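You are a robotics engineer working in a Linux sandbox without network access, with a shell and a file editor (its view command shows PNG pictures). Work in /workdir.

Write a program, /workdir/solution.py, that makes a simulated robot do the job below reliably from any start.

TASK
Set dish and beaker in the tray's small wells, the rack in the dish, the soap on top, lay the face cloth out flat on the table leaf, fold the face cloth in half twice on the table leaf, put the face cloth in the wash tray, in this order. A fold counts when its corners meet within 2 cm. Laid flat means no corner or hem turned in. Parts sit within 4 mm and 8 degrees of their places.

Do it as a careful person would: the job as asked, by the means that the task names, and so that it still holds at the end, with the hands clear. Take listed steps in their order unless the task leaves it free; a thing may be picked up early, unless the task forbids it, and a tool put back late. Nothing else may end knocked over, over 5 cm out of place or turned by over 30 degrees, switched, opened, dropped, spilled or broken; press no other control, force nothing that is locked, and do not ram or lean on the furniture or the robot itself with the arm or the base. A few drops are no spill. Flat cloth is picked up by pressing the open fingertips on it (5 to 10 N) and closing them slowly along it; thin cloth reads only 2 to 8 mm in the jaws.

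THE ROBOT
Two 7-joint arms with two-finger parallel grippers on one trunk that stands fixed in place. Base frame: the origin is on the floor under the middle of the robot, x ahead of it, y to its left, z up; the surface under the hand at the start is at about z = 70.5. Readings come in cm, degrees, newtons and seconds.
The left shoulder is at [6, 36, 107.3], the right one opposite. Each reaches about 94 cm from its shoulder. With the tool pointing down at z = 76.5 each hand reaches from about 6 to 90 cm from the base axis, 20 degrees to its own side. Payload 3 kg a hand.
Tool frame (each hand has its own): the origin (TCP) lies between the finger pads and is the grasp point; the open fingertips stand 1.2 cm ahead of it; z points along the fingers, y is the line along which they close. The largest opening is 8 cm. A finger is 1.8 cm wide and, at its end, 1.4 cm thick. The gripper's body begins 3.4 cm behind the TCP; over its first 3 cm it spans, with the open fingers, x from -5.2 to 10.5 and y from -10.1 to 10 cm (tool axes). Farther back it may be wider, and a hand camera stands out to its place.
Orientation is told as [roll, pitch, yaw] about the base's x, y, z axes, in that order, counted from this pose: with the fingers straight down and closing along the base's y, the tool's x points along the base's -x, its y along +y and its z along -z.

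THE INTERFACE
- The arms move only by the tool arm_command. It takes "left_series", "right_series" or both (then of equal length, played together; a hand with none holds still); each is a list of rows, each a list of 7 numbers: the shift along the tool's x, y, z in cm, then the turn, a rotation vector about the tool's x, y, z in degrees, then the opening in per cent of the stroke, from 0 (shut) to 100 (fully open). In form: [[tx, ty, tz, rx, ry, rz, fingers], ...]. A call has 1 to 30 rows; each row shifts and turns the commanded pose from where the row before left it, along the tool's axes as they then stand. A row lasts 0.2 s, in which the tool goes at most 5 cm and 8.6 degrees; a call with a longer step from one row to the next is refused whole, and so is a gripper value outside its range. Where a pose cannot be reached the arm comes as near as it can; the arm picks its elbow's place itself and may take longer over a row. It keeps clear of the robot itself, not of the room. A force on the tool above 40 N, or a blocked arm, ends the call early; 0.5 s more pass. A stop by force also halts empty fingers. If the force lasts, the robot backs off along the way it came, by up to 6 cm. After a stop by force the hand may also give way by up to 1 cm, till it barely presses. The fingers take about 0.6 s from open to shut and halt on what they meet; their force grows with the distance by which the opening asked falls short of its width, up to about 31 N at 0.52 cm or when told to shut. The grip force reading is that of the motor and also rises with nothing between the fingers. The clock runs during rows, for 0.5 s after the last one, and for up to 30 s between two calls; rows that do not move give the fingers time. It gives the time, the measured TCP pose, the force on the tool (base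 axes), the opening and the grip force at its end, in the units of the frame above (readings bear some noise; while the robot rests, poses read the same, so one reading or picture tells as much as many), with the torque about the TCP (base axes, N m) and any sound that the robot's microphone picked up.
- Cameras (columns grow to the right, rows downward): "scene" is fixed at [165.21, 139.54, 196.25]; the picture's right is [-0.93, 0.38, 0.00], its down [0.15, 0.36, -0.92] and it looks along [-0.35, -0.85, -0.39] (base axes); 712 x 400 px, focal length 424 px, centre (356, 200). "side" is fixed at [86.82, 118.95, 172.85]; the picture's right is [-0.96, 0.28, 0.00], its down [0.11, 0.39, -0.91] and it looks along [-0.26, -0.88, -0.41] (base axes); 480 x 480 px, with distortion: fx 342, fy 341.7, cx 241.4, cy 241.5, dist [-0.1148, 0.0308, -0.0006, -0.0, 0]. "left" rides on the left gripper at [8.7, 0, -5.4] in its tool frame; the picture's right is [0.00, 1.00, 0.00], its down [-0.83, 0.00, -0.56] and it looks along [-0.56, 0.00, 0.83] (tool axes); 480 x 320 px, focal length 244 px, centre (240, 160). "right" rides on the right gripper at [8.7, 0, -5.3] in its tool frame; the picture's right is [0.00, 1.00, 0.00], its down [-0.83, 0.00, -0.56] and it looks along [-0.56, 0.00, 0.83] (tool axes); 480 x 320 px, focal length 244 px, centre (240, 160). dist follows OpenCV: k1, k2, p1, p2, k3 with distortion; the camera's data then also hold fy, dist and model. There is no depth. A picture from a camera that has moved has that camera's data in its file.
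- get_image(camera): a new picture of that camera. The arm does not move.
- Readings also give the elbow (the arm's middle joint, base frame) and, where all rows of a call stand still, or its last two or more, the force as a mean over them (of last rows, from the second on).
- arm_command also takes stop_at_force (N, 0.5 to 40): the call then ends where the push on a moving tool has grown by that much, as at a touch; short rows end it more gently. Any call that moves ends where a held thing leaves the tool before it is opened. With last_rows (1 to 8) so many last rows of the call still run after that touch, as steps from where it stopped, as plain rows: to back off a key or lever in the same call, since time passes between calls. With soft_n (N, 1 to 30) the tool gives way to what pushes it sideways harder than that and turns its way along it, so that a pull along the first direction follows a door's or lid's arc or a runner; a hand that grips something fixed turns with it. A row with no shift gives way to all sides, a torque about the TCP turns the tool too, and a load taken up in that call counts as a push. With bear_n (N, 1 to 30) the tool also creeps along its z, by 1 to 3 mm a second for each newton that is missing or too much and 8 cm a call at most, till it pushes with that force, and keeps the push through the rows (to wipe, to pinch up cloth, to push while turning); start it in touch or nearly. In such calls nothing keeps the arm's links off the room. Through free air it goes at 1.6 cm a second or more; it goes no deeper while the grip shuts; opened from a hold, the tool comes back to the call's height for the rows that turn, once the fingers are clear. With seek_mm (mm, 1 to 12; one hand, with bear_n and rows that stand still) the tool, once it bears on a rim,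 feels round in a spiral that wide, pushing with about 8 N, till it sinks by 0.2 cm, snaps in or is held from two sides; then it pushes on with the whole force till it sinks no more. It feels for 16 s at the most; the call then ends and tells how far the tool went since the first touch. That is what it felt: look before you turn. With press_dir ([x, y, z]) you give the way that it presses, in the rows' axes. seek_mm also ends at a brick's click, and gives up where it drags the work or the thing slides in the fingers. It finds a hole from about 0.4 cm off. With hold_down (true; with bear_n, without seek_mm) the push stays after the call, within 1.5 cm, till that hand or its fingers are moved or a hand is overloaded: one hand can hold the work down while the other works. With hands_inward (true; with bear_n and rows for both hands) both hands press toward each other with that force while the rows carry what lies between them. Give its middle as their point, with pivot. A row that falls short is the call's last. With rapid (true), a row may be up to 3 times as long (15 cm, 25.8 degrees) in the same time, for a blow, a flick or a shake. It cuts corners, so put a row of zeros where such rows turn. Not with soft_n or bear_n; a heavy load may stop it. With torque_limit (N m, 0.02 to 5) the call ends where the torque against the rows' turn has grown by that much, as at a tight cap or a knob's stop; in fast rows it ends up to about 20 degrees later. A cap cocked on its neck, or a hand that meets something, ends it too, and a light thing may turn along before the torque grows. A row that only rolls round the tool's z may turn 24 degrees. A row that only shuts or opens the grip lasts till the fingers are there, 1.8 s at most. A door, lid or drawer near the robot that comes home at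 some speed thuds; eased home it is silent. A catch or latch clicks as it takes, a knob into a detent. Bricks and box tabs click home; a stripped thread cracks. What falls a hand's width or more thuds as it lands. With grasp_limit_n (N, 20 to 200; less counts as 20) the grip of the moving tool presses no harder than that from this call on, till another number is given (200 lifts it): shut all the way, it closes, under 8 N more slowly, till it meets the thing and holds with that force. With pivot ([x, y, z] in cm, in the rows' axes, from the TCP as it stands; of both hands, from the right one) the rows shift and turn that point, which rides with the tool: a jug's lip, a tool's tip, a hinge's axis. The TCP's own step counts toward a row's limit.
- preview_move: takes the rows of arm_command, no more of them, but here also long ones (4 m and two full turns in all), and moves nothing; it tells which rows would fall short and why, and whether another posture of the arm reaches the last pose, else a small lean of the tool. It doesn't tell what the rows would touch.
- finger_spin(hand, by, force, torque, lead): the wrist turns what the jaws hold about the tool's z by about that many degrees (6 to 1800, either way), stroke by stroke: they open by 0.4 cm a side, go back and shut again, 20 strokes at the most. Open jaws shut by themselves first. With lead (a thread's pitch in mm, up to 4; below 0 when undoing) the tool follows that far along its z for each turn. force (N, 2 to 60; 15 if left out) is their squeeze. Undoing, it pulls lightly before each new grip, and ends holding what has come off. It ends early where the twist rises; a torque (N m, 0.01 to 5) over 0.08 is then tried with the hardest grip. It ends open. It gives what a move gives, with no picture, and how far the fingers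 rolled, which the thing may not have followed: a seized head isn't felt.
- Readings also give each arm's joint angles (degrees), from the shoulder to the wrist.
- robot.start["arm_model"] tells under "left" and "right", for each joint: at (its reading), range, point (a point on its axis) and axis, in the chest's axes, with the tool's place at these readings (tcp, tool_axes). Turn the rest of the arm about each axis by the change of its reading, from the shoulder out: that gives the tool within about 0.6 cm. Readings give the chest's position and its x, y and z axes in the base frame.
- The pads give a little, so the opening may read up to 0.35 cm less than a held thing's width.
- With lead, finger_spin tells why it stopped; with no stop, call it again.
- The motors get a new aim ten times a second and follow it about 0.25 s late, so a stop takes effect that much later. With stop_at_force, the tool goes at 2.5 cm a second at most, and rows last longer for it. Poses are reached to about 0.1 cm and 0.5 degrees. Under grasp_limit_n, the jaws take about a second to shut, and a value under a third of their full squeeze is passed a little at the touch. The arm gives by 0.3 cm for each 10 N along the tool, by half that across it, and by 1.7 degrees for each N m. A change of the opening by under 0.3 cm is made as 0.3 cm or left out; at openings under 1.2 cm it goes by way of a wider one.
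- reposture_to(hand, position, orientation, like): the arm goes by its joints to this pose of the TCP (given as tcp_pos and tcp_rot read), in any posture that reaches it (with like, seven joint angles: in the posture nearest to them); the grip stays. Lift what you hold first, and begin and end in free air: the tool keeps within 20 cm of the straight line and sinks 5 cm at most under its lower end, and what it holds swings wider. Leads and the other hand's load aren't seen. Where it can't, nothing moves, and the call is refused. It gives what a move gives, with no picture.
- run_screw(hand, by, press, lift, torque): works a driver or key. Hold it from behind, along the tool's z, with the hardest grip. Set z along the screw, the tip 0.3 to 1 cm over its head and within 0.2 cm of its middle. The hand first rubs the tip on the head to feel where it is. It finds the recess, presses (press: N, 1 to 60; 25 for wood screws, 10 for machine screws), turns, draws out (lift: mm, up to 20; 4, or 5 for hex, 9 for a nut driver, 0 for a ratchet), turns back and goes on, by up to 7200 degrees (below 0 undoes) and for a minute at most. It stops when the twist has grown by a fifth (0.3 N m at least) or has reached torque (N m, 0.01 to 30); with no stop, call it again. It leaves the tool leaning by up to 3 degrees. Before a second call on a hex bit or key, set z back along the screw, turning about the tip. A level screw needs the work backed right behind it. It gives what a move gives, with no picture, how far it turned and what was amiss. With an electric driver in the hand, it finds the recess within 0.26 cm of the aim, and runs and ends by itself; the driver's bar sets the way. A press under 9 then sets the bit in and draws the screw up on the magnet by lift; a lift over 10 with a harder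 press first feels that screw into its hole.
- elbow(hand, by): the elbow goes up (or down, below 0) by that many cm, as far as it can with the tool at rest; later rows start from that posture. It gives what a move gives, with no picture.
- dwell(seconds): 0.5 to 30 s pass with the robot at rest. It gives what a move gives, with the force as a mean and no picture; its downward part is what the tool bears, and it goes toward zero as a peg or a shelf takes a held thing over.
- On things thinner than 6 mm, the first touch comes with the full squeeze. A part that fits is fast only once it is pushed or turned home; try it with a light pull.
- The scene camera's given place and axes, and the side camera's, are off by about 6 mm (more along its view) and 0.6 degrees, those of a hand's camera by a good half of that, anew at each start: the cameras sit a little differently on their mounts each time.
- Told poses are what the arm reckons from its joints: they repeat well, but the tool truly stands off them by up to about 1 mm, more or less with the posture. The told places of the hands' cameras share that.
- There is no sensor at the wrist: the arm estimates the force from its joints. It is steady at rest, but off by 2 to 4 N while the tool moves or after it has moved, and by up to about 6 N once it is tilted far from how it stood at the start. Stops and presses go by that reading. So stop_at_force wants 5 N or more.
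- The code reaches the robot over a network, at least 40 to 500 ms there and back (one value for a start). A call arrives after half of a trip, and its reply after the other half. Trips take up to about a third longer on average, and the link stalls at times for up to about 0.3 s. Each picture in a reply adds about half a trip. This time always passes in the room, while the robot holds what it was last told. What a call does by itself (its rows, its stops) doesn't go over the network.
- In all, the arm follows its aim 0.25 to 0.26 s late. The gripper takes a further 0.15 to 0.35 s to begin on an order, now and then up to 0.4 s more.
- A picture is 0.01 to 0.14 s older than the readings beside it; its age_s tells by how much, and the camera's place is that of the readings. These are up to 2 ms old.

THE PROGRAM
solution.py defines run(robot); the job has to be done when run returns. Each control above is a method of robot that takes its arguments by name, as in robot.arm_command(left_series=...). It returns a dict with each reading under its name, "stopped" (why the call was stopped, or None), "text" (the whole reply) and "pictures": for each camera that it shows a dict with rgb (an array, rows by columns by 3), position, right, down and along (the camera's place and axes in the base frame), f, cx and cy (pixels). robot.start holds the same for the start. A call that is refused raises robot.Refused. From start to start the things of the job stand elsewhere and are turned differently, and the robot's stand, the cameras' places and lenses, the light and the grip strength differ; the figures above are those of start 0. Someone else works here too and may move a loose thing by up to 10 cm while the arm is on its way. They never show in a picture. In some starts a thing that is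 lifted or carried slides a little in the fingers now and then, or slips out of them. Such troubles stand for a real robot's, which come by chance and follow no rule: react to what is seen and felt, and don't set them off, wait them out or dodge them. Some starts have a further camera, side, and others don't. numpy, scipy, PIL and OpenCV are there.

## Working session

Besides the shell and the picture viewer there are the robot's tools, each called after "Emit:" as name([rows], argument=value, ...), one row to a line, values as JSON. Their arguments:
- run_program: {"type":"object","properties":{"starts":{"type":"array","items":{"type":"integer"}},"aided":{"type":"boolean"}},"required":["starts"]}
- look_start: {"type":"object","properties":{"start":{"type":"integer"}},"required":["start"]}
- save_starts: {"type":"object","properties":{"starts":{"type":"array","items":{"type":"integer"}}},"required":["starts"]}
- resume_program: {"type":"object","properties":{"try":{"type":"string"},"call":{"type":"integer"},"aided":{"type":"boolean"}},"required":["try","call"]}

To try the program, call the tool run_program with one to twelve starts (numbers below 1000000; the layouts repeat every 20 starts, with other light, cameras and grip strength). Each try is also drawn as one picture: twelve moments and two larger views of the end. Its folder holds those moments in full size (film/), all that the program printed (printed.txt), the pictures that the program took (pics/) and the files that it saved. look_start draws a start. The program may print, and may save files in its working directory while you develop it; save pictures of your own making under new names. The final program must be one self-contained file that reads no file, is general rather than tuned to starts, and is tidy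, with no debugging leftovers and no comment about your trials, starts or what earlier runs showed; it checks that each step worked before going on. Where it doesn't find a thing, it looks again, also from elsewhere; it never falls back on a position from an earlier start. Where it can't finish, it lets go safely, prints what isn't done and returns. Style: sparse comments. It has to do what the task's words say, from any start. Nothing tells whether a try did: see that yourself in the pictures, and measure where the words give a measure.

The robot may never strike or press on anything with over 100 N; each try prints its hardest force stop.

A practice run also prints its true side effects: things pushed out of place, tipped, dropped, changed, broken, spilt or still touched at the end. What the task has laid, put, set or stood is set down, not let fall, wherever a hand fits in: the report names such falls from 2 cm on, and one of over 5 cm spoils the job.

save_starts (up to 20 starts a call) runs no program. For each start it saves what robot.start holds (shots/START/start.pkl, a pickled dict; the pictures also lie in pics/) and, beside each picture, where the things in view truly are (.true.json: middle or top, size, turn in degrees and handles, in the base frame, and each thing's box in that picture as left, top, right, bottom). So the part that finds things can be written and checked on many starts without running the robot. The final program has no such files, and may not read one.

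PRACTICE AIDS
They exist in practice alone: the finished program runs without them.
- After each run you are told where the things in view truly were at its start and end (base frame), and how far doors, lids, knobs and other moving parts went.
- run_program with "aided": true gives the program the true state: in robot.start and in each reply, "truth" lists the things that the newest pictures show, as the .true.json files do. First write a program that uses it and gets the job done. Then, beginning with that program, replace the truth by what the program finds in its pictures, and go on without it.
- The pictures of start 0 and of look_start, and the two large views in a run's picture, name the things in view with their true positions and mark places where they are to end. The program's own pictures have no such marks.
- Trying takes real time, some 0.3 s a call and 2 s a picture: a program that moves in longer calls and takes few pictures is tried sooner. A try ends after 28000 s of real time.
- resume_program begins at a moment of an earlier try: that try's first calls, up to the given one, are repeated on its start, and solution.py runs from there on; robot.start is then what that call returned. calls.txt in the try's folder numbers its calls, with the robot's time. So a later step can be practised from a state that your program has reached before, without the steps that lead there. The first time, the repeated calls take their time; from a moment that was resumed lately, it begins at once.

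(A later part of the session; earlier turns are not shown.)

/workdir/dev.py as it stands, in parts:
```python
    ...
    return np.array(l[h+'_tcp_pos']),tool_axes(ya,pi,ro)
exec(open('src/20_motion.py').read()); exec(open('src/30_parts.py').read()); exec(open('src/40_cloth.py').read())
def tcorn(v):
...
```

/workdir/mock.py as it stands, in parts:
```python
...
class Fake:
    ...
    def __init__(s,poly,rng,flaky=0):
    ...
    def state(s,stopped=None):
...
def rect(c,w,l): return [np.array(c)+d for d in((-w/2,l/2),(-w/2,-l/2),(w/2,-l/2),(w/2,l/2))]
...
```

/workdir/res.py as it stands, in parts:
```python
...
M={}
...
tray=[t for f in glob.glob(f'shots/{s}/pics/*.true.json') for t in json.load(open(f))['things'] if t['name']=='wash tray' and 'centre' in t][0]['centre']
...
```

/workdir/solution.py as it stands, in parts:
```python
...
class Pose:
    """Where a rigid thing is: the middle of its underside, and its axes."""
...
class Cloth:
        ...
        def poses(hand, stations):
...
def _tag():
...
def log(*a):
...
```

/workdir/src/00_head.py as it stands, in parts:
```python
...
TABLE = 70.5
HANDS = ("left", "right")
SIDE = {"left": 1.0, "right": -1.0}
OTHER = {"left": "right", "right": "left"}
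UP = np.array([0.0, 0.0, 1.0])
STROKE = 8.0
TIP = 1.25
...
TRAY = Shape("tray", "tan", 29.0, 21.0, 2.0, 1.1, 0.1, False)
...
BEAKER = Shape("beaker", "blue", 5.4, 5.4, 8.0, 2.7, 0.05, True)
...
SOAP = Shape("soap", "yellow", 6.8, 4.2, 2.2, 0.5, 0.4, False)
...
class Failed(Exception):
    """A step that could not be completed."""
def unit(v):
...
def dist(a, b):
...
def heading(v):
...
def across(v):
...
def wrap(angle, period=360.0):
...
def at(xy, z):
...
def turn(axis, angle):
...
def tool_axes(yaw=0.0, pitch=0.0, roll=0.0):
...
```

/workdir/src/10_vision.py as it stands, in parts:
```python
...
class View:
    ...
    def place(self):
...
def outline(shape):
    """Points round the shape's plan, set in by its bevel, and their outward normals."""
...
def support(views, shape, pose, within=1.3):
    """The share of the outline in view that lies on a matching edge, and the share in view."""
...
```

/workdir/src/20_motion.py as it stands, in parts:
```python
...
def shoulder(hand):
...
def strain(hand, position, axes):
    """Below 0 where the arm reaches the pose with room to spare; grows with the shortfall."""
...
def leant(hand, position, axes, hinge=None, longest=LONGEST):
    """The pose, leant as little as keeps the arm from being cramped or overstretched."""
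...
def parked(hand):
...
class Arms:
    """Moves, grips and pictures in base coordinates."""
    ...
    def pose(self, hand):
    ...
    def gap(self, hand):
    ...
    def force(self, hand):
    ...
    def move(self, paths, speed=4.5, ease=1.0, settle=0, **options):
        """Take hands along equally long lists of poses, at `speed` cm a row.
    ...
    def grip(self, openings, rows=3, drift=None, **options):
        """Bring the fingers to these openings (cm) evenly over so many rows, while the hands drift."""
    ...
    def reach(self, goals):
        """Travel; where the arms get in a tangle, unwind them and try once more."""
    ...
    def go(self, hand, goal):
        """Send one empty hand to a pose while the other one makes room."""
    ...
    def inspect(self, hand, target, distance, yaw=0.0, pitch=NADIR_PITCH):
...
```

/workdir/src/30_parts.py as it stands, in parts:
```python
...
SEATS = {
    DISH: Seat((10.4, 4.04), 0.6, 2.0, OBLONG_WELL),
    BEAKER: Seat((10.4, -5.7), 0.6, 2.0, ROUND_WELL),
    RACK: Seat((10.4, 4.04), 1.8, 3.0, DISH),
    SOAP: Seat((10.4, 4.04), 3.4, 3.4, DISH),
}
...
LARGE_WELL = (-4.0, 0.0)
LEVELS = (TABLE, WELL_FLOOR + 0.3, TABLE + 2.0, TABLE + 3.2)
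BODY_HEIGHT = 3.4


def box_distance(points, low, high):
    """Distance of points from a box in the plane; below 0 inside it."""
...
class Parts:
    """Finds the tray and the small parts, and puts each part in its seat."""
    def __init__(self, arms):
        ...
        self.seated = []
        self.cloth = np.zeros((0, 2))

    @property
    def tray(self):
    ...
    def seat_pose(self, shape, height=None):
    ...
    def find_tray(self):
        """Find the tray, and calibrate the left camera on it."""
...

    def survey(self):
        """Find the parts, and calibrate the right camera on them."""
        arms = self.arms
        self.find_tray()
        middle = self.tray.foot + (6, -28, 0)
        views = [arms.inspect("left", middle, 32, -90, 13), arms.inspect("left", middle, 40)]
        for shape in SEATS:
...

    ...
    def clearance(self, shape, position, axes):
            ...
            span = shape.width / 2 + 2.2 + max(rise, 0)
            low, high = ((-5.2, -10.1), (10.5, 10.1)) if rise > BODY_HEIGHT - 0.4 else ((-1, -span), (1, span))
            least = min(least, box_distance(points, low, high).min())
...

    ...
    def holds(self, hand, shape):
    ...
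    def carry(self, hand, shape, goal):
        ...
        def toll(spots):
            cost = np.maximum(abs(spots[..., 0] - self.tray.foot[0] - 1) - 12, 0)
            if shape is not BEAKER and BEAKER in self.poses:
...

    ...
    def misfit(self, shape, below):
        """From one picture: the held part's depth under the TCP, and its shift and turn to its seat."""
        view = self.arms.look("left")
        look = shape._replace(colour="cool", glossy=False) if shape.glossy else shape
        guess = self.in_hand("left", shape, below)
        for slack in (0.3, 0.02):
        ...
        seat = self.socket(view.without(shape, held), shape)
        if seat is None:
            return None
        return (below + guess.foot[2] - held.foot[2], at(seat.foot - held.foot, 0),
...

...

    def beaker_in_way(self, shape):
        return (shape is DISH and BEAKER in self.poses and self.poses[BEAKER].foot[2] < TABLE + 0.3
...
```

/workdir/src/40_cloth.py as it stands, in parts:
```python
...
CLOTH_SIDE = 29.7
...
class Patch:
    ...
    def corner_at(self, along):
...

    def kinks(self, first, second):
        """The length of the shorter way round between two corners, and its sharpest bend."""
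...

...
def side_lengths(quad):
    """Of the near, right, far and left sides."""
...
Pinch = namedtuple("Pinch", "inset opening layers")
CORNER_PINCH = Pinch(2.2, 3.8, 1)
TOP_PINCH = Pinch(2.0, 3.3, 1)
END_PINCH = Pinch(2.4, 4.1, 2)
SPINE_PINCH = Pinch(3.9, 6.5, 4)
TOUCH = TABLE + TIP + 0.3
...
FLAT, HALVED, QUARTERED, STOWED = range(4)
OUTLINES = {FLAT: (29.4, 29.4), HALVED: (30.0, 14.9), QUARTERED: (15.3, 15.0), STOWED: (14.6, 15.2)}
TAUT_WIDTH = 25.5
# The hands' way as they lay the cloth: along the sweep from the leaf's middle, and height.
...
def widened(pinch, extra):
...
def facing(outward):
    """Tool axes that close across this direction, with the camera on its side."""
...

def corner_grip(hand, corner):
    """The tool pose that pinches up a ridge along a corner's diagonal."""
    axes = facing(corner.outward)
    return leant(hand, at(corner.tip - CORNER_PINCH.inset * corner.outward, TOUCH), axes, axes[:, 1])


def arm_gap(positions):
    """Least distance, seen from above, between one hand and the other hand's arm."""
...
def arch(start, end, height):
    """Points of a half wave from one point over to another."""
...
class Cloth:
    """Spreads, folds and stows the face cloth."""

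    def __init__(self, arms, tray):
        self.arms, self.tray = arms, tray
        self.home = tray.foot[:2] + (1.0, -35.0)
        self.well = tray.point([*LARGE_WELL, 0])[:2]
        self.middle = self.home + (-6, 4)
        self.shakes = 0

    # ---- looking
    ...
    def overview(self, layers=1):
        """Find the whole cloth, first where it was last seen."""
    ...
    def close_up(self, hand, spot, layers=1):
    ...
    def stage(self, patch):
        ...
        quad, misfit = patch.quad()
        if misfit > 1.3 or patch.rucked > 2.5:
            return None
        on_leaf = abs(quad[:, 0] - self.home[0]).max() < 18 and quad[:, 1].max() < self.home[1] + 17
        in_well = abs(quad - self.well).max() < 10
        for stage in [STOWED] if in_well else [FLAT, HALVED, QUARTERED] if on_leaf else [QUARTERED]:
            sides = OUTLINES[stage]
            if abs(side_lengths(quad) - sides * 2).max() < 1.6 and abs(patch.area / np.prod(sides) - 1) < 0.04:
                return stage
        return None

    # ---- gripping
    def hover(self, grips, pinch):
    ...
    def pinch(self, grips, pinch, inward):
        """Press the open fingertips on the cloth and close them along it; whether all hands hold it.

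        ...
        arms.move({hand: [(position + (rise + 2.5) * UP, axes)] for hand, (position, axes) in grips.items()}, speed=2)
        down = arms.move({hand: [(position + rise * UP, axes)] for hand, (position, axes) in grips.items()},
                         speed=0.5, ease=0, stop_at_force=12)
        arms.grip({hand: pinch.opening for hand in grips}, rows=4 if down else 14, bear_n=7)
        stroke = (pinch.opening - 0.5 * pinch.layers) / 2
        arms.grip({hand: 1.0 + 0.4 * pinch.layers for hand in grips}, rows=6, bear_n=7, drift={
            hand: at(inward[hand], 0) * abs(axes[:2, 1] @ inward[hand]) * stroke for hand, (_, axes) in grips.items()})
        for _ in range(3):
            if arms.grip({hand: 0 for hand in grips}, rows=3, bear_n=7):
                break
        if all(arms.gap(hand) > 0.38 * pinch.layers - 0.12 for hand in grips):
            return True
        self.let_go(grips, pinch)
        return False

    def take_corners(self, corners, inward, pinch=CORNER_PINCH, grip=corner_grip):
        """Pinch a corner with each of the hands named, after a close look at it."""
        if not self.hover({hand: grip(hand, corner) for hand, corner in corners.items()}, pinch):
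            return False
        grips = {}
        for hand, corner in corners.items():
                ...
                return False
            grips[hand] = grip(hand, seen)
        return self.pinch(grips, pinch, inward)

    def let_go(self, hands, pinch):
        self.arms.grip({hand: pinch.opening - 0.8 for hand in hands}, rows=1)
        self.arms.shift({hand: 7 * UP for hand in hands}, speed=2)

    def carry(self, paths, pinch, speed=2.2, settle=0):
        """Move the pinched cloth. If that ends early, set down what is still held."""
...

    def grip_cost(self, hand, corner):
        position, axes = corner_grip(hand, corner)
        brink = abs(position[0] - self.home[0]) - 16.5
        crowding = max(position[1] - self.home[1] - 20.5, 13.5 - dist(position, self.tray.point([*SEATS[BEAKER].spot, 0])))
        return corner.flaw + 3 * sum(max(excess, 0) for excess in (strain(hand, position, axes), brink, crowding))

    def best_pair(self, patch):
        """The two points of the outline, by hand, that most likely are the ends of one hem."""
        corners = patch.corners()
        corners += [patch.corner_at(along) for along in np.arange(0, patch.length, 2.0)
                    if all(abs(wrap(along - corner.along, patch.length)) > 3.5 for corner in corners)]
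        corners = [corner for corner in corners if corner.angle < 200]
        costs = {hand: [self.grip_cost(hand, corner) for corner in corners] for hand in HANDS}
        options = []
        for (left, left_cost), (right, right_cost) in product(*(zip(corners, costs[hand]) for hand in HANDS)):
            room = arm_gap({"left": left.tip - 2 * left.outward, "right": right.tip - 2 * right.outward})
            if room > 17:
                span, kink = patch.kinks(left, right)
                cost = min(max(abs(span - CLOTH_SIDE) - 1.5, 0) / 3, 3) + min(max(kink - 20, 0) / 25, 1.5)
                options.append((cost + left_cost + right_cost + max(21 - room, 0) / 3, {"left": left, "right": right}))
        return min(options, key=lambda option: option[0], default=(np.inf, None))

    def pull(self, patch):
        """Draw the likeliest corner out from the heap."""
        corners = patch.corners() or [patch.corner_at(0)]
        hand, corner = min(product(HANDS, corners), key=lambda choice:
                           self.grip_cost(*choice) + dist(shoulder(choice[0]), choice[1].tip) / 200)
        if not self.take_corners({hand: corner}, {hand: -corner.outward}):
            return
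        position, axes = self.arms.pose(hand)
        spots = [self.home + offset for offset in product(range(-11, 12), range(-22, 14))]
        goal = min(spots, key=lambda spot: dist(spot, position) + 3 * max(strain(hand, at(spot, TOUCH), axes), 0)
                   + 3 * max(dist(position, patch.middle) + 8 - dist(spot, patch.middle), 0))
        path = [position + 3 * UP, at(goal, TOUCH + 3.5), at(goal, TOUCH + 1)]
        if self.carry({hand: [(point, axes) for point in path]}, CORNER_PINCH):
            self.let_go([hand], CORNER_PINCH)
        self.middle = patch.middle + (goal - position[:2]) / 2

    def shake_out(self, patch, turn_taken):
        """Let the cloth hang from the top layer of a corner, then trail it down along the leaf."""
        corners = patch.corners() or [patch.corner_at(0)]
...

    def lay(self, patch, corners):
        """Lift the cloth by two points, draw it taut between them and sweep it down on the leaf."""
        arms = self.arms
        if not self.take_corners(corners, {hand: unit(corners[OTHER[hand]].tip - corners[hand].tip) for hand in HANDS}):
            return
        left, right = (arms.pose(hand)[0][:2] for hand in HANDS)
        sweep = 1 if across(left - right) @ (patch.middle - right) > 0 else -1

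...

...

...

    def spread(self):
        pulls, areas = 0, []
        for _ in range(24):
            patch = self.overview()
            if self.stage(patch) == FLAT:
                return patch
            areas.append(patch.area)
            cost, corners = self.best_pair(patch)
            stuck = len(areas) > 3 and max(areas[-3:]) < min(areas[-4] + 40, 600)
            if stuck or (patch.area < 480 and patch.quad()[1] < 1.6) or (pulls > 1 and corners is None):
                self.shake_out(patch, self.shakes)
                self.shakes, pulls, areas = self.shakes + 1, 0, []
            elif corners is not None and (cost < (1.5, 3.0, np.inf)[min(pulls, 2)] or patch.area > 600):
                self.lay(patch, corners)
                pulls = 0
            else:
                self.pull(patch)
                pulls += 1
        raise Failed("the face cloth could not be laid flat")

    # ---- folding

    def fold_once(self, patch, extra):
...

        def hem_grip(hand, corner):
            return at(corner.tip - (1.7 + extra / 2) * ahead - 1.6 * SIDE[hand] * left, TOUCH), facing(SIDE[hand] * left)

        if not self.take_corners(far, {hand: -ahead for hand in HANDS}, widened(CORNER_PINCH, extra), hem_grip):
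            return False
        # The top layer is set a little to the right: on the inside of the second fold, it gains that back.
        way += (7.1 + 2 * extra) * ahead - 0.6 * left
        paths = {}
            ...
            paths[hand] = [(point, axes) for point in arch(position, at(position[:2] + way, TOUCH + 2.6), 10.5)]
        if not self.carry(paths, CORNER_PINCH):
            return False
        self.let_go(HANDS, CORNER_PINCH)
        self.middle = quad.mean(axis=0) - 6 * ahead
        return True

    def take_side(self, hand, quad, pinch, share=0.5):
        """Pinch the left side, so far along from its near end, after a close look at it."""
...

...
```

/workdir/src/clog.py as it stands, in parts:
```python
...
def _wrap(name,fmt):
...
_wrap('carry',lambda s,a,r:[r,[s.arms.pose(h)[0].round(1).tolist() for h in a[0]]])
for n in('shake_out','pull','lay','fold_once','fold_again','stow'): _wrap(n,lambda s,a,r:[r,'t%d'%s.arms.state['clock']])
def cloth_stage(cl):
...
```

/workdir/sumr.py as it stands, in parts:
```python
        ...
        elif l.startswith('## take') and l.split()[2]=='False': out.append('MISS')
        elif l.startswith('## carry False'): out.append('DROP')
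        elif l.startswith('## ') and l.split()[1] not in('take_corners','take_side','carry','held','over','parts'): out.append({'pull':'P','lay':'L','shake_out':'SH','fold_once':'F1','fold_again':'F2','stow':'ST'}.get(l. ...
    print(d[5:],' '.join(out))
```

```bash
cd /workdir; cp src/40_cloth.py src/old40_039.txt; cp src/30_parts.py src/old30_039.txt; python3 - <<'E'
def sub(s,a,b):
    assert s.count(a)==1,(s.count(a),a); return s.replace(a,b)
p='src/30_parts.py'; s=open(p).read()
s=sub(s,'''        self.cloth = np.zeros((0, 2))
''','''        self.cloth = np.zeros((0, 2))
        self.leaf_x = None
''')
s=sub(s,'''    def survey(self):''','''    def follow_tray(self):
        """Find the tray anew if it is no longer where it was."""
        view = self.arms.inspect("left", self.tray.foot, 34)
        if support([view], TRAY, self.tray, 3)[0] < 0.4:
            self.find_tray()

    def survey(self):''')
s=sub(s,'''        self.find_tray()
        middle = self.tray.foot + (6''','''        self.find_tray()
        self.leaf_x = self.tray.foot[0] + 1
        middle = self.tray.foot + (6''')
s=sub(s,"abs(spots[..., 0] - self.tray.foot[0] - 1) - 12","abs(spots[..., 0] - self.leaf_x) - 12")
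s=sub(s,'''        """From one picture: the held part's depth under the TCP, and its shift and turn to its seat."""''',
'''        """From one picture: the held part's depth under the TCP, and its shift and turn to its seat.

        None if the part isn't seen square in the fingers, or the seat isn't seen.
        """''')
s=sub(s,'''        if seat is None:
            return None''','''        if seat is None or support([view], look, held, 2)[0] < 0.25:
            return None''')
s=sub(s,'''                self.find_tray()
                self.find(shape)''','''                self.follow_tray()
                self.find(shape)''')
s=sub(s,'''    def beaker_in_way(self, shape):''','''    def confirm(self, shape):
        """Look again at a seated part, and seat it anew if it has left its place."""
        for _ in range(2):
            seat = self.seat_pose(shape)
            self.arms.opening["left"] = STROKE
            self.arms.go("left", (seat.point([0, 0, shape.height + 7.5]), tool_axes(seat.yaw)))
            if self.sits(shape):
                return
            self.find_tray()
        self.seated.remove(shape)
        self.find(shape)
        self.seat(shape)

    def beaker_in_way(self, shape):''')
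open(p,'w').write(s)

p='src/20_motion.py'; s=open(p).read()
s=s.rstrip('\n')+'''

    def withdraw(self):
        """Set down whatever is still held, and take the hands out of the way."""
        holding = {hand: self.pose(hand) for hand in HANDS if self.opening[hand] == 0}
        if holding:
            self.move({hand: [(at(position, TABLE + TIP + 1), axes)] for hand, (position, axes) in holding.items()},
                      speed=0.5, ease=0, stop_at_force=8)
            self.grip({hand: min(self.gap(hand) + 2, STROKE) for hand in holding})
        self.reach({hand: parked(hand) for hand in HANDS})


'''
open(p,'w').write(s)

p='src/40_cloth.py'; s=open(p).read()
s=sub(s,'''    def kinks(self''','''    def holds(self):
        """The corners, and points along the rest of the outline, that could be pinched."""
        corners = self.corners()
        others = [self.corner_at(along) for along in np.arange(0, self.length, 2.0)
                  if all(abs(wrap(along - corner.along, self.length)) > 3.5 for corner in corners)]
        return corners, [point for point in others if point.angle < 200]

    def kinks(self''')
s=sub(s,"END_PINCH = Pinch(2.4, 4.1, 2)","END_PINCH = Pinch(2.6, 4.2, 2)")
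s=sub(s,'''OUTLINES = {FLAT: (29.4, 29.4), HALVED: (30.0, 14.9), QUARTERED: (15.3, 15.0), STOWED: (14.6, 15.2)}
''','''OUTLINES = {FLAT: (29.4, 29.4), HALVED: (30.0, 15.0), QUARTERED: (15.3, 15.1), STOWED: (14.3, 15.2)}
''')
s=sub(s,'''    def __init__(self, arms, tray):
        self.arms, self.tray = arms, tray
        self.home = tray.foot[:2] + (1.0, -35.0)
        self.well = tray.point([*LARGE_WELL, 0])[:2]
        self.middle = self.home + (-6, 4)
        self.shakes = 0
''','''    def __init__(self, arms, parts):
        self.arms, self.parts = arms, parts
        self.middle = None
        self.reached = -1
        self.released = []
        self.lays = 0

    @property
    def home(self):
        """The middle of the place on the leaf where the cloth is spread."""
        return np.array([self.parts.leaf_x, self.parts.tray.foot[1] - 35])

    @property
    def well(self):
        return self.parts.tray.point([*LARGE_WELL, 0])[:2]
''')
s=sub(s,'''        if misfit > 1.3 or patch.rucked > 2.5:
            return None
        on_leaf = abs(quad[:, 0] - self.home[0]).max() < 18 and quad[:, 1].max() < self.home[1] + 17
        in_well = abs(quad - self.well).max() < 10
        for stage in [STOWED] if in_well else [FLAT, HALVED, QUARTERED] if on_leaf else [QUARTERED]:
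            sides = OUTLINES[stage]
            if abs(side_lengths(quad) - sides * 2).max() < 1.6 and abs(patch.area / np.prod(sides) - 1) < 0.04:
                return stage
        return None
''','''        if abs(quad - self.well).max() < 10:
            neat = misfit < 2 and patch.rucked < 8 and abs(side_lengths(quad) - OUTLINES[STOWED] * 2).max() < 2.2
            return STOWED if neat else None
        if misfit > 1.3 or patch.rucked > 2.5:
            return None
        on_leaf = abs(quad[:, 0] - self.home[0]).max() < 18.5 and quad[:, 1].max() < self.home[1] + 17
        for stage in (FLAT, HALVED, QUARTERED) if on_leaf else (QUARTERED,):
            sides = OUTLINES[stage]
            if abs(side_lengths(quad) - sides * 2).max() < 1.6 and abs(patch.area - np.prod(sides)) < 6 + 0.033 * np.prod(sides):
                return stage
        return None
''')
s=sub(s,'''        down = arms.move({hand: [(position + rise * UP, axes)] for hand, (position, axes) in grips.items()},
                         speed=0.5, ease=0, stop_at_force=12)
        arms.grip({hand: pinch.opening for hand in grips}, rows=4 if down else 14, bear_n=7)
        stroke = (pinch.opening - 0.5 * pinch.layers) / 2
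        arms.grip({hand: 1.0 + 0.4 * pinch.layers for hand in grips}, rows=6, bear_n=7, drift={
            hand: at(inward[hand], 0) * abs(axes[:2, 1] @ inward[hand]) * stroke for hand, (_, axes) in grips.items()})
        for _ in range(3):
            if arms.grip({hand: 0 for hand in grips}, rows=3, bear_n=7):
                break
        if all(arms.gap(hand) > 0.38 * pinch.layers - 0.12 for hand in grips):
            return True
        self.let_go(grips, pinch)
''','''        arms.move({hand: [(position + rise * UP, axes)] for hand, (position, axes) in grips.items()},
                  speed=0.5, ease=0, stop_at_force=12)
        for _ in range(4):
            arms.grip({hand: pinch.opening for hand in grips}, rows=5, bear_n=7)
            on_cloth = all(arms.pose(hand)[0][2] > TABLE + TIP + 0.09 for hand in grips)
            if not on_cloth or all(arms.force(hand)[2] > 3.5 for hand in grips):
                break
        if on_cloth:
            stroke = (pinch.opening - 0.5 * pinch.layers) / 2
            drift = {hand: at(inward[hand], 0) * abs(axes[:2, 1] @ inward[hand]) * stroke
                     for hand, (_, axes) in grips.items()}
            arms.grip({hand: 1.0 + 0.4 * pinch.layers for hand in grips}, rows=6, drift=drift, bear_n=7)
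            for _ in range(3):
                if arms.grip({hand: 0 for hand in grips}, rows=3, bear_n=7):
                    break
            if all(arms.gap(hand) > 0.38 * pinch.layers - 0.12 for hand in grips):
                return True
        self.let_go(grips, pinch)
''')
s=sub(s,"def take_corners(self, corners, inward, pinch=CORNER_PINCH, grip=corner_grip):","def take_corners(self, corners, inward, pinch, grip=corner_grip):")
s=sub(s,'''def corner_grip(hand, corner):''','''def corner_grip(hand, corner, pinch=CORNER_PINCH):''')
s=sub(s,"at(corner.tip - CORNER_PINCH.inset * corner.outward, TOUCH)","at(corner.tip - pinch.inset * corner.outward, TOUCH)")
s=sub(s,"self.hover({hand: grip(hand, corner) for hand","self.hover({hand: grip(hand, corner, pinch) for hand")
s=sub(s,"grips[hand] = grip(hand, seen)","grips[hand] = grip(hand, seen, pinch)")
s=sub(s,"TOP_PINCH = Pinch(2.0, 3.3, 1)","TOP_PINCH = Pinch(2.2, 3.3, 1)")
s=sub(s,'''    def let_go(self, hands, pinch):
''','''    def seize(self, corners, inward, pinch):
        """Take corners; after a miss, once more with a wider pinch."""
        return any(self.take_corners(corners, inward, widened(pinch, extra)) for extra in (0, 0.7))

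    def let_go(self, hands, pinch):
        self.released = [self.arms.pose(hand)[0] for hand in hands]
''')
a=s.index("    def grip_cost"); b=s.index("    def lay(")
s=s[:a]+'''    def grip_cost(self, hand, corner):
        """Endless where the pinch would be off the leaf or too near the seated parts."""
        position, axes = corner_grip(hand, corner)
        tall = np.array([self.parts.seat_pose(shape).foot for shape in (BEAKER, SOAP)])
        room = box_distance((tall - at(position, TABLE)) @ tool_axes(heading(axes[:, 1]) - 90), *BODY_PLAN).min()
        brink = abs(position[0] - self.home[0]) - 15.5
        if brink > 1.8 or room < 4:
            return np.inf
        return corner.flaw + 3 * max(strain(hand, position, axes), 0) + max(brink, 0)

    def repeat_cost(self, *corners):
        """Taking hold just where the hands last let go would only repeat that move."""
        return 3.0 * all(any(dist(corner.tip, spot) < 5 for spot in self.released) for corner in corners)

    def best_hold(self, patch, bias):
        """The hand and the point of the outline for a one-handed move."""
        corners, others = patch.holds()
        options = [(self.grip_cost(hand, point) + self.repeat_cost(point) + bias(hand, point) + toll, hand, point)
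                   for points, toll in ((corners, 0), (others, 8)) for hand, point in product(HANDS, points)]
        cost, hand, point = min(options, key=lambda option: option[0])
        if np.isinf(cost):
            raise Failed("the face cloth lies where it cannot be pinched safely")
        return hand, point

    def best_pair(self, patch):
        """The two points of the outline, by hand, that most likely are the ends of one hem."""
        points = sum(patch.holds(), [])
        costs = {hand: [self.grip_cost(hand, point) for point in points] for hand in HANDS}
        options = []
        for (left, left_cost), (right, right_cost) in product(*(zip(points, costs[hand]) for hand in HANDS)):
            room = arm_gap({"left": left.tip - 2 * left.outward, "right": right.tip - 2 * right.outward})
            if room > 17:
                span, kink = patch.kinks(left, right)
                cost = min(max(abs(span - CLOTH_SIDE) - 1.5, 0) / 3, 3) + min(max(kink - 20, 0) / 25, 1.5)
                cost += left_cost + right_cost + max(21 - room, 0) / 3 + self.repeat_cost(left, right)
                options.append((cost, {"left": left, "right": right}))
        return min(options, key=lambda option: option[0], default=(np.inf, None))

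    def pull(self, patch):
        """Draw the likeliest corner out from the heap."""
        hand, corner = self.best_hold(patch, lambda hand, point: dist(shoulder(hand), point.tip) / 200)
        if not self.seize({hand: corner}, {hand: -corner.outward}, CORNER_PINCH):
            return
        position, axes = self.arms.pose(hand)
        spots = self.home + np.array(list(product(range(-11, 12), range(-22, 14))))
        goal = min(spots, key=lambda spot: dist(spot, position) + 3 * max(strain(hand, at(spot, TOUCH), axes), 0)
                   + 3 * max(dist(position, patch.middle) + 8 - dist(spot, patch.middle), 0))
        path = [position + 3 * UP, at(goal, TOUCH + 3.5), at(goal, TOUCH + 1)]
        if self.carry({hand: [(point, axes) for point in path]}, CORNER_PINCH):
            self.let_go([hand], CORNER_PINCH)
        self.middle = patch.middle + (goal - position[:2]) / 2

    def shake_out(self, patch):
        """Let the cloth hang from the top layer of a corner, then trail it down along the leaf.

        Folding leaves the loose corners at the near right, so that side comes first.
        """
        hand, corner = self.best_hold(patch, lambda hand, point: 2 * (hand == "left") + 0.12 * point.tip.sum())
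        if not self.seize({hand: corner}, {hand: -corner.outward}, TOP_PINCH):
            return
        (position, axes), trailing = self.arms.pose(hand), facing((0, SIDE[hand]))
        lane = [self.home + (-2, -8 + SIDE[hand] * y) for y in range(-18, 21)]
        lane = [spot for spot in lane if strain(hand, at(spot, TABLE + 35), trailing) < 0] or lane[-1:]
        path = [(at(position, TABLE + 22), axes)]
        path += [leant(hand, at(lane[0] + share * (lane[-1] - lane[0]), TABLE + height), trailing)
                 for share, height in ((0, 36), (0.2, 30), (0.6, 17), (1, 2.5))]
        if self.carry({hand: path}, CORNER_PINCH):
            self.let_go([hand], CORNER_PINCH)
        self.middle = (lane[0] + lane[-1]) / 2

'''+s[b:]
s=sub(s,'''        if not self.take_corners(corners, {hand: unit(corners[OTHER[hand]].tip - corners[hand].tip) for hand in HANDS}):
            return
''','''        inward = {hand: unit(corners[OTHER[hand]].tip - corners[hand].tip) for hand in HANDS}
        # A cloth that has been laid down double is taken by its top layer alone.
        if not self.seize(corners, inward, TOP_PINCH if self.lays and patch.area < 600 else CORNER_PINCH):
            return
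        self.lays += 1
''')
a=s.index("    def spread("); b=s.index("    # ---- folding")
s=s[:a]+'''    def spread(self):
        pulls = idle = widest = 0
        for _ in range(30):
            patch = self.overview()
            if self.stage(patch) == FLAT:
                return patch
            idle, widest = 0 if patch.area > widest + 25 else idle + 1, max(widest, patch.area)
            cost, corners = self.best_pair(patch)
            packed = patch.area < 300 and patch.quad()[1] < 1.6
            if packed or idle > 6 or (pulls > 1 and np.isinf(cost)):
                self.shake_out(patch)
                pulls = idle = widest = 0
            elif cost < (np.inf if pulls > 1 or (pulls and idle) or patch.area > 600 else 1.5 + 1.5 * pulls):
                self.lay(patch, corners)
                pulls = 0
            else:
                self.pull(patch)
                pulls += 1
        raise Failed("the face cloth could not be laid flat")

'''+s[b:]
s=sub(s,'''        def hem_grip(hand, corner):
            return at(corner.tip - (1.7 + extra / 2) * ahead - 1.6 * SIDE[hand] * left, TOUCH), facing(SIDE[hand] * left)

        if not self.take_corners(far, {hand: -ahead for hand in HANDS}, widened(CORNER_PINCH, extra), hem_grip):
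            return False
''','''        def hem_grip(hand, corner, pinch):
            return at(corner.tip - pinch.inset * ahead - 1.6 * SIDE[hand] * left, TOUCH), facing(SIDE[hand] * left)

        if not self.take_corners(far, {hand: -ahead for hand in HANDS}, widened(HEM_PINCH, extra), hem_grip):
            return
''')
s=sub(s,"END_PINCH = Pinch","HEM_PINCH = Pinch(1.7, 3.8, 1)\nEND_PINCH = Pinch")
s=sub(s,"(7.1 + 2 * extra) * ahead - 0.6 * left","(7.5 + 2 * extra) * ahead - 0.45 * left")
s=sub(s,'''        if not self.carry(paths, CORNER_PINCH):
            return False
        self.let_go(HANDS, CORNER_PINCH)
        self.middle = quad.mean(axis=0) - 6 * ahead
        return True
''','''        if self.carry(paths, HEM_PINCH):
            self.let_go(HANDS, HEM_PINCH)
        self.middle = quad.mean(axis=0) - 6 * ahead
''')
a=s.index("    def take_side(")
s=s[:a]+'''    def take_side(self, hand, quad, pinch):
        """Pinch the middle of the left side, after a close look at it."""
        spot, outward = (quad[0] + quad[3]) / 2, across(unit(quad[3] + quad[2] - quad[0] - quad[1]))
        axes = facing(across(outward))
        if not self.hover({hand: (at(spot - pinch.inset * outward, TOUCH + 2), axes)}, pinch):
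            return False
        offsets = self.close_up(hand, spot, pinch.layers).points - spot
        beyond = (offsets @ outward)[(abs(offsets @ across(outward)) < 2.5) & (abs(offsets @ outward) < 3)]
        if len(beyond) < 8 or abs(np.median(beyond)) > 1.5:
            return False
        position = at(spot + (np.median(beyond) - pinch.inset) * outward, TOUCH)
        return self.pinch({hand: (position, axes)}, pinch, {hand: -outward})

    def fold_again(self, patch, extra):
        """Bring the left end over to the right one."""
        quad = patch.quad()[0]
        if not self.take_side("right", quad, widened(END_PINCH, extra)):
            return
        position, axes = self.arms.pose("right")
        way = (quad[1] + quad[2] - quad[0] - quad[3]) / 2
        left = -unit(way)
        end = at(position[:2] + way + (8.65 + 1.5 * extra) * left, TOUCH + 4.4)
        # The hand rolls over with the flap, which would else stay curled back behind the fingers.
        path = [(point, turn(at(across(left), 0), -45 * min((k + 1) / 8, 1)) @ axes)
                for k, point in enumerate(arch(position, end, 9))]
        if self.carry({"right": path}, END_PINCH):
            self.let_go(["right"], END_PINCH)
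        self.middle = quad.mean(axis=0) - 6 * left

    def brush(self, patch):
        """Where the top flap has stayed curled back, stroke it over; returns the new outline."""
        for opening in (STROKE, 0.6):
            quad = patch.quad()[0]
            if self.stage(patch) is not None or abs(side_lengths(quad) - OUTLINES[QUARTERED] * 2).max() > 3:
                break
            end, left = (quad[1] + quad[2]) / 2, unit(quad[0] + quad[3] - quad[1] - quad[2])
            axes = facing(-left)
            path = [(at(end + back * left, TABLE + TIP + height), axes)
                    for back, height in ((11, 4.5), (10, 2.5), (7, 2.5), (4, 4.5), (1, 7))]
            self.arms.opening["right"] = opening
            if self.arms.go("right", path[0]):
                self.arms.move({"right": path[1:]}, speed=2.5)
            patch = self.overview(4)
        return patch

    def stow(self, patch, extra):
        """Take the folded cloth by its spine and slide it over the rim into the large well."""
        self.parts.follow_tray()
        if not self.take_side("left", patch.quad()[0], widened(SPINE_PINCH, extra)):
            return
        position, axes = self.arms.pose("left")
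        path = [(at(position[:2] + (0, y), TABLE + height), axes) for y, height in ((2.5, 5.5), (7, 7))]
        path += [(at(self.well + (0, y), TABLE + height), tool_axes(self.parts.tray.yaw))
                 for y, height in ((-14, 7), (-2, 7), (2.5, 6), (3.7, 3.8))]
        if self.carry({"left": path}, SPINE_PINCH, speed=2):
            self.let_go(["left"], SPINE_PINCH)
        self.middle = self.arms.pose("left")[0][:2] - (0, 3.7)

    def put_away(self):
        """Spread, fold and stow the cloth; where a step goes wrong, begin again."""
        self.middle = self.home + (-6, 4)
        for _ in range(4):
            patch, self.reached, misses = self.spread(), FLAT, 0
            while misses < 4:
                (self.fold_once, self.fold_again, self.stow)[self.reached](patch, 0.3 * misses)
                patch = self.overview(2 if self.reached == FLAT else 4)
                if self.reached == HALVED:
                    patch = self.brush(patch)
                stage = self.stage(patch)
                if stage not in (self.reached, self.reached + 1):
                    break
                self.reached, misses = stage, misses + 1 if stage == self.reached else 0
                if stage == STOWED:
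                    return
            self.reached = -1
        raise Failed("the face cloth could not be folded and stowed")


'''
open(p,'w').write(s)
p='src/30_parts.py'; s=open(p).read()
s=sub(s,"BODY_HEIGHT = 3.4\n","BODY_HEIGHT = 3.4\nBODY_PLAN = ((-5.2, -10.1), (10.5, 10.1))\n")
s=sub(s,"((-5.2, -10.1), (10.5, 10.1)) if rise","BODY_PLAN if rise")
open(p,'w').write(s)
open('src/90_run.py','w').write('''# ---------------------------------------------------------------- the job

CLOTH_STEPS = ("lay the face cloth flat", "fold it once", "fold it again", "put it in the tray")


def run(robot):
    arms = Arms(robot)
    parts = Parts(arms)
    cloth = Cloth(arms, parts)
    try:
        parts.survey()
        for shape in SEATS:
            parts.seat(shape)
        cloth.put_away()
        for shape in (BEAKER, SOAP):
            parts.confirm(shape)
    except Failed as failure:
        undone = [f"seat the {shape.name}" for shape in SEATS if shape not in parts.seated]
        undone += CLOTH_STEPS[cloth.reached + 1:]
        print(f"Stopped: {failure}. Not done: {', '.join(undone) or 'the last look at the tray'}.")
    finally:
        with suppress(Failed):
            arms.withdraw()
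''')
E
cat mock.py; grep -n "Cloth(\|\.tray" src/clog.py src/w1.py res.py
```

```text
"""offline smoke test of the cloth code: kinematic robot, flat green polygon"""
from dev import *
import sys
class Fake:
    class Refused(Exception): pass
    def __init__(s,poly,rng,flaky=0):
        s.poly=np.array(poly,float); s.rng=rng; s.flaky=flaky; s.layers=1; s.worst=[99,0]; s.t=0
        s.p={h:parked(h)[0].copy() for h in HANDS}; s.a={h:tool_axes() for h in HANDS}; s.g={h:8. for h in HANDS}; s.start=s.state()
    def state(s,stopped=None):
        d={'stopped':stopped,'text':'','clock':s.t}; sep=dist(s.p['left'],s.p['right'])
        for h in HANDS:
            d[h+'_tcp_pos']=s.p[h].tolist(); d[h+'_tcp_rot']=Rotation.from_matrix(s.a[h]@np.diag([-1.,1,-1])).as_euler('xyz',degrees=True).tolist()
            d[h+'_force']=[0,-SIDE[h]*3*max(sep-25,0)*(s.g[h]<1),0]; d[h+'_finger_gap']=s.g[h]; d[h+'_joint angles']=[0]*7
        return d
    def arm_command(s,left_series=None,right_series=None,**o):
        for h,rows in(('left',left_series),('right',right_series)):
            assert rows is None or 1<=len(rows)<=30
            for r in rows or []:
                assert np.linalg.norm(r[:3])<=5 and np.linalg.norm(r[3:6])<=8.6 and 0<=r[6]<=100,r
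                s.p[h]=s.p[h]+s.a[h]@r[:3]; s.a[h]=s.a[h]@Rotation.from_rotvec(r[3:6],degrees=True).as_matrix()
                s.g[h]=max(r[6]*.08,.45*s.layers); st=stretch(h,s.p[h],s.a[h]); s.worst=[min(s.worst[0],st),max(s.worst[1],st)]
                if st>70.5 or st<21.5: s.bad=getattr(s,'bad',set())|{(sys._getframe(3).f_code.co_name,sys._getframe(4).f_code.co_name,h,int(st))}
        s.t+=.2*len(left_series or right_series)+.7
        return s.state('stop' if s.rng.random()<s.flaky else None)
    def reposture_to(s,hand,position,orientation,like=None):
        s.p[hand]=np.array(position); s.a[hand]=tool_axes(*orientation[::-1]); return s.state()
    def get_image(s,camera):
        a=s.a[camera]; pos=s.p[camera]+a@CAMERA_AT; R,D,A=a@[0,1,0],a@CAMERA_DOWN,a@CAMERA_ALONG
        v,u=np.indices((320,480)); ray=((u-239.5)/244)[...,None]*R+((v-159.5)/244)[...,None]*D+A
        t=(TABLE+.3+(s.layers-1)*.2-pos[2])/np.minimum(ray[...,2],-1e-3); xy=pos[:2]+t[...,None]*ray[...,:2]
        m=cv2.fillPoly(np.zeros((1400,2000),np.uint8),[np.round((s.poly[:,::-1]+(100,0))*10).astype(np.int32)],1)
        g=cv2.remap(m,((xy[...,1]+100)*10).astype(np.float32),(xy[...,0]*10).astype(np.float32),cv2.INTER_NEAREST)>0
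        rgb=np.where(g[...,None],[55,105,70],[120,120,120])+s.rng.normal(0,2,(320,480,3))
        return {'pictures':{camera:dict(rgb=rgb.astype(np.uint8),position=pos,right=R,down=D,along=A,f=244,cx=240,cy=160)}}
def rect(c,w,l): return [np.array(c)+d for d in((-w/2,l/2),(-w/2,-l/2),(w/2,-l/2),(w/2,l/2))]
def trial(X,Y,flaky=0,seed=0,folded=None):
    m=np.array([X-10,Y-27]); blob=m+np.array([(-4,11),(-8,8),(-7,0),(-6,-6),(3,-14),(9,-5),(8,4),(3,9)])
    rb=Fake(blob,np.random.default_rng(seed),flaky); cl=Cloth(Arms(rb),Pose((X-1,Y,TABLE),0.)); acts=[]
    if folded is not None: rb.poly=np.array(rect(cl.home+folded,15,15))
    def hook(name,after):
        f=getattr(cl,name)
        def g(*a,**k):
            r=f(*a,**k); acts.append(name)
            if r is not False: rb.poly,rb.layers=after(); rb.poly=np.array(rb.poly)
            return r
        setattr(cl,name,g)
    hook('shake_out',lambda:(cl.home+blob-m-(2,6),1)); hook('pull',lambda:(rb.poly+(1,0),1)); hook('lay',lambda:(rect(cl.home,29.4,29.4),1)); hook('fold_once',lambda:(rect(cl.home-(7.5,0),14.9,29.9),2))
    hook('fold_again',lambda:(rect(cl.home-(7.5,7.5),15.2,15.4),4)); hook('stow',lambda:(rect(cl.well,15.3,14.8),4))
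    try: cl.put_away()
    except Failed as e: acts.append(str(e))
    print(X,Y,' '.join(a[:6] for a in acts),np.round(rb.worst,1),int(rb.t),sorted({b[:3] for b in getattr(rb,'bad',[])}))
if __name__=='__main__':
    for X,Y in((45.5,16.5),(45.5,36.5),(60.5,36.5),(65.5,31.5),(60.5,21.5)): trial(X,Y)
    for k in range(2): trial(55.5,26.5,.05,k)
    for X,Y in((45.5,16.5),(45.5,36.5),(65.5,31.5)):
        for f in((-7.5,-7.5),(-4,28)): trial(X,Y,folded=f)
src/w1.py:20:        cloth_stage(Cloth(arms,parts.tray))
res.py:12:    return Cloth(arms,Pose(({tray[0]-0.05},{tray[1]},TABLE),0.))
```

```bash
cd /workdir; python3 - <<'E'
def sub(s,a,b):
    assert s.count(a)==1,(s.count(a),a); return s.replace(a,b)
s=open('mock.py').read()
s=sub(s,"cl=Cloth(Arms(rb),Pose((X-1,Y,TABLE),0.)); acts=[]","ar=Arms(rb); pa=Parts(ar); pa.poses[TRAY]=Pose((X-1,Y,TABLE),0.); pa.leaf_x=X; pa.find_tray=lambda:None; cl=Cloth(ar,pa); acts=[]")
s=sub(s,"    except Failed as e: acts.append(str(e))\n","    except Failed as e: acts.append(str(e))\n    try:\n        rb.poly=np.array(rect(cl.home-(7.5,7.5),13,13.5)); cl.middle=cl.home; cl.brush(cl.overview(4)); pa.sits=lambda s:True; pa.confirm(BEAKER); pa.confirm(SOAP); ar.opening['left']=0; ar.withdraw()\n    except Failed as e: acts.append(str(e))\n")
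open('mock.py','w').write(s)
s=open('res.py').read()
s=sub(s,"    return Cloth(arms,Pose(({tray[0]-0.05},{tray[1]},TABLE),0.))","    parts=Parts(arms); parts.poses[TRAY]=Pose(({tray[0]-0.05},{tray[1]},TABLE),0.); parts.leaf_x={tray[0]+0.95}; parts.seated=list(SEATS)\n    cl=Cloth(arms,parts); cl.middle=cl.home+(-6,4); return cl")
open('res.py','w').write(s)
s=open('src/w1.py').read()
s=s[:s.index('def run(robot)')]+'''_sv=Parts.survey
def survey(self):
    _sv(self); log('survey',*[(s.name,p.foot.round(2).tolist(),round(p.yaw,1)) for s,p in self.poses.items()])
Parts.survey=survey
_ft=Parts.find_tray
def find_tray(self):
    again=TRAY in self.poses; _ft(self)
    if again: print('find_tray',_tag(),self.tray.foot.round(2))
Parts.find_tray=find_tray
_pa=Cloth.put_away
def put_away(self):
    log('## parts done',self.arms.state['clock']); _pa(self); print('done',self.arms.state['clock'],int(time.time()-_T0))
Cloth.put_away=put_away
_ovv=Cloth.overview
def overview(self,*a):
    if time.time()-_T0>CAP*60: raise Failed('dev time cap')
    return _ovv(self,*a)
Cloth.overview=overview
CAP=40
'''
open('src/w1.py','w').write(s)
s=open('src/clog.py').read()
s=sub(s,"'fold_again','stow')","'fold_again','stow','brush')")
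s=sub(s,"_wrap(n,lambda s,a,r:[r,","_wrap(n,lambda s,a,r:[True,")
open('src/clog.py','w').write(s)
s=open('sumr.py').read()
s=sub(s,"'over','parts')","'over','parts','brush')")
s=sub(s,"        elif l.startswith('## carry False')","        elif 'brush-move' in l: out.append('BR')\n        elif l.startswith('## carry False')")
open('sumr.py','w').write(s)
E
grep -n "exec\|open(" dev.py | head; python3 mock.py && ./b.sh 90_run.py clog.py w1.py && grep -n "^def run" solution.py
```

```text
2:exec(open('src/00_head.py').read()); exec(open('src/10_vision.py').read())
6:    r=pickle.load(open(f,'rb')); h=next(iter(r['pictures']))
14:        for t in json.load(open(f))['things']:
31:exec(open('src/20_motion.py').read()); exec(open('src/30_parts.py').read()); exec(open('src/40_cloth.py').read())
45.5 16.5 pull lay fold_o fold_a stow [23.4 65.7] 197 []
45.5 36.5 pull lay fold_o fold_a stow [23.4 64. ] 197 []
60.5 36.5 pull lay fold_o fold_a stow [31.7 69.7] 198 []
65.5 31.5 pull lay fold_o fold_a stow [31.7 71.1] 198 [('travel', 'reach', 'left')]
60.5 21.5 pull lay fold_o fold_a stow [31.7 70.4] 197 []
55.5 26.5 pull lay fold_o fold_a stow [30.4 69. ] 211 []
55.5 26.5 pull lay fold_o fold_a stow [30.4 69. ] 203 []
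45.5 16.5 shake_ pull lay fold_o fold_a stow [23.3 65.7] 227 []
45.5 16.5 shake_ pull lay fold_o fold_a stow [23.4 65.7] 228 []
45.5 36.5 shake_ pull lay fold_o fold_a stow [25.4 64. ] 230 []
45.5 36.5 shake_ pull lay fold_o fold_a stow [25.4 64. ] 231 []
65.5 31.5 shake_ pull lay fold_o fold_a stow [31.7 71.1] 231 [('travel', 'reach', 'left')]
65.5 31.5 shake_ pull lay fold_o fold_a stow [31.7 71.1] 231 [('travel', 'reach', 'left')]
1576:def run(robot):
```

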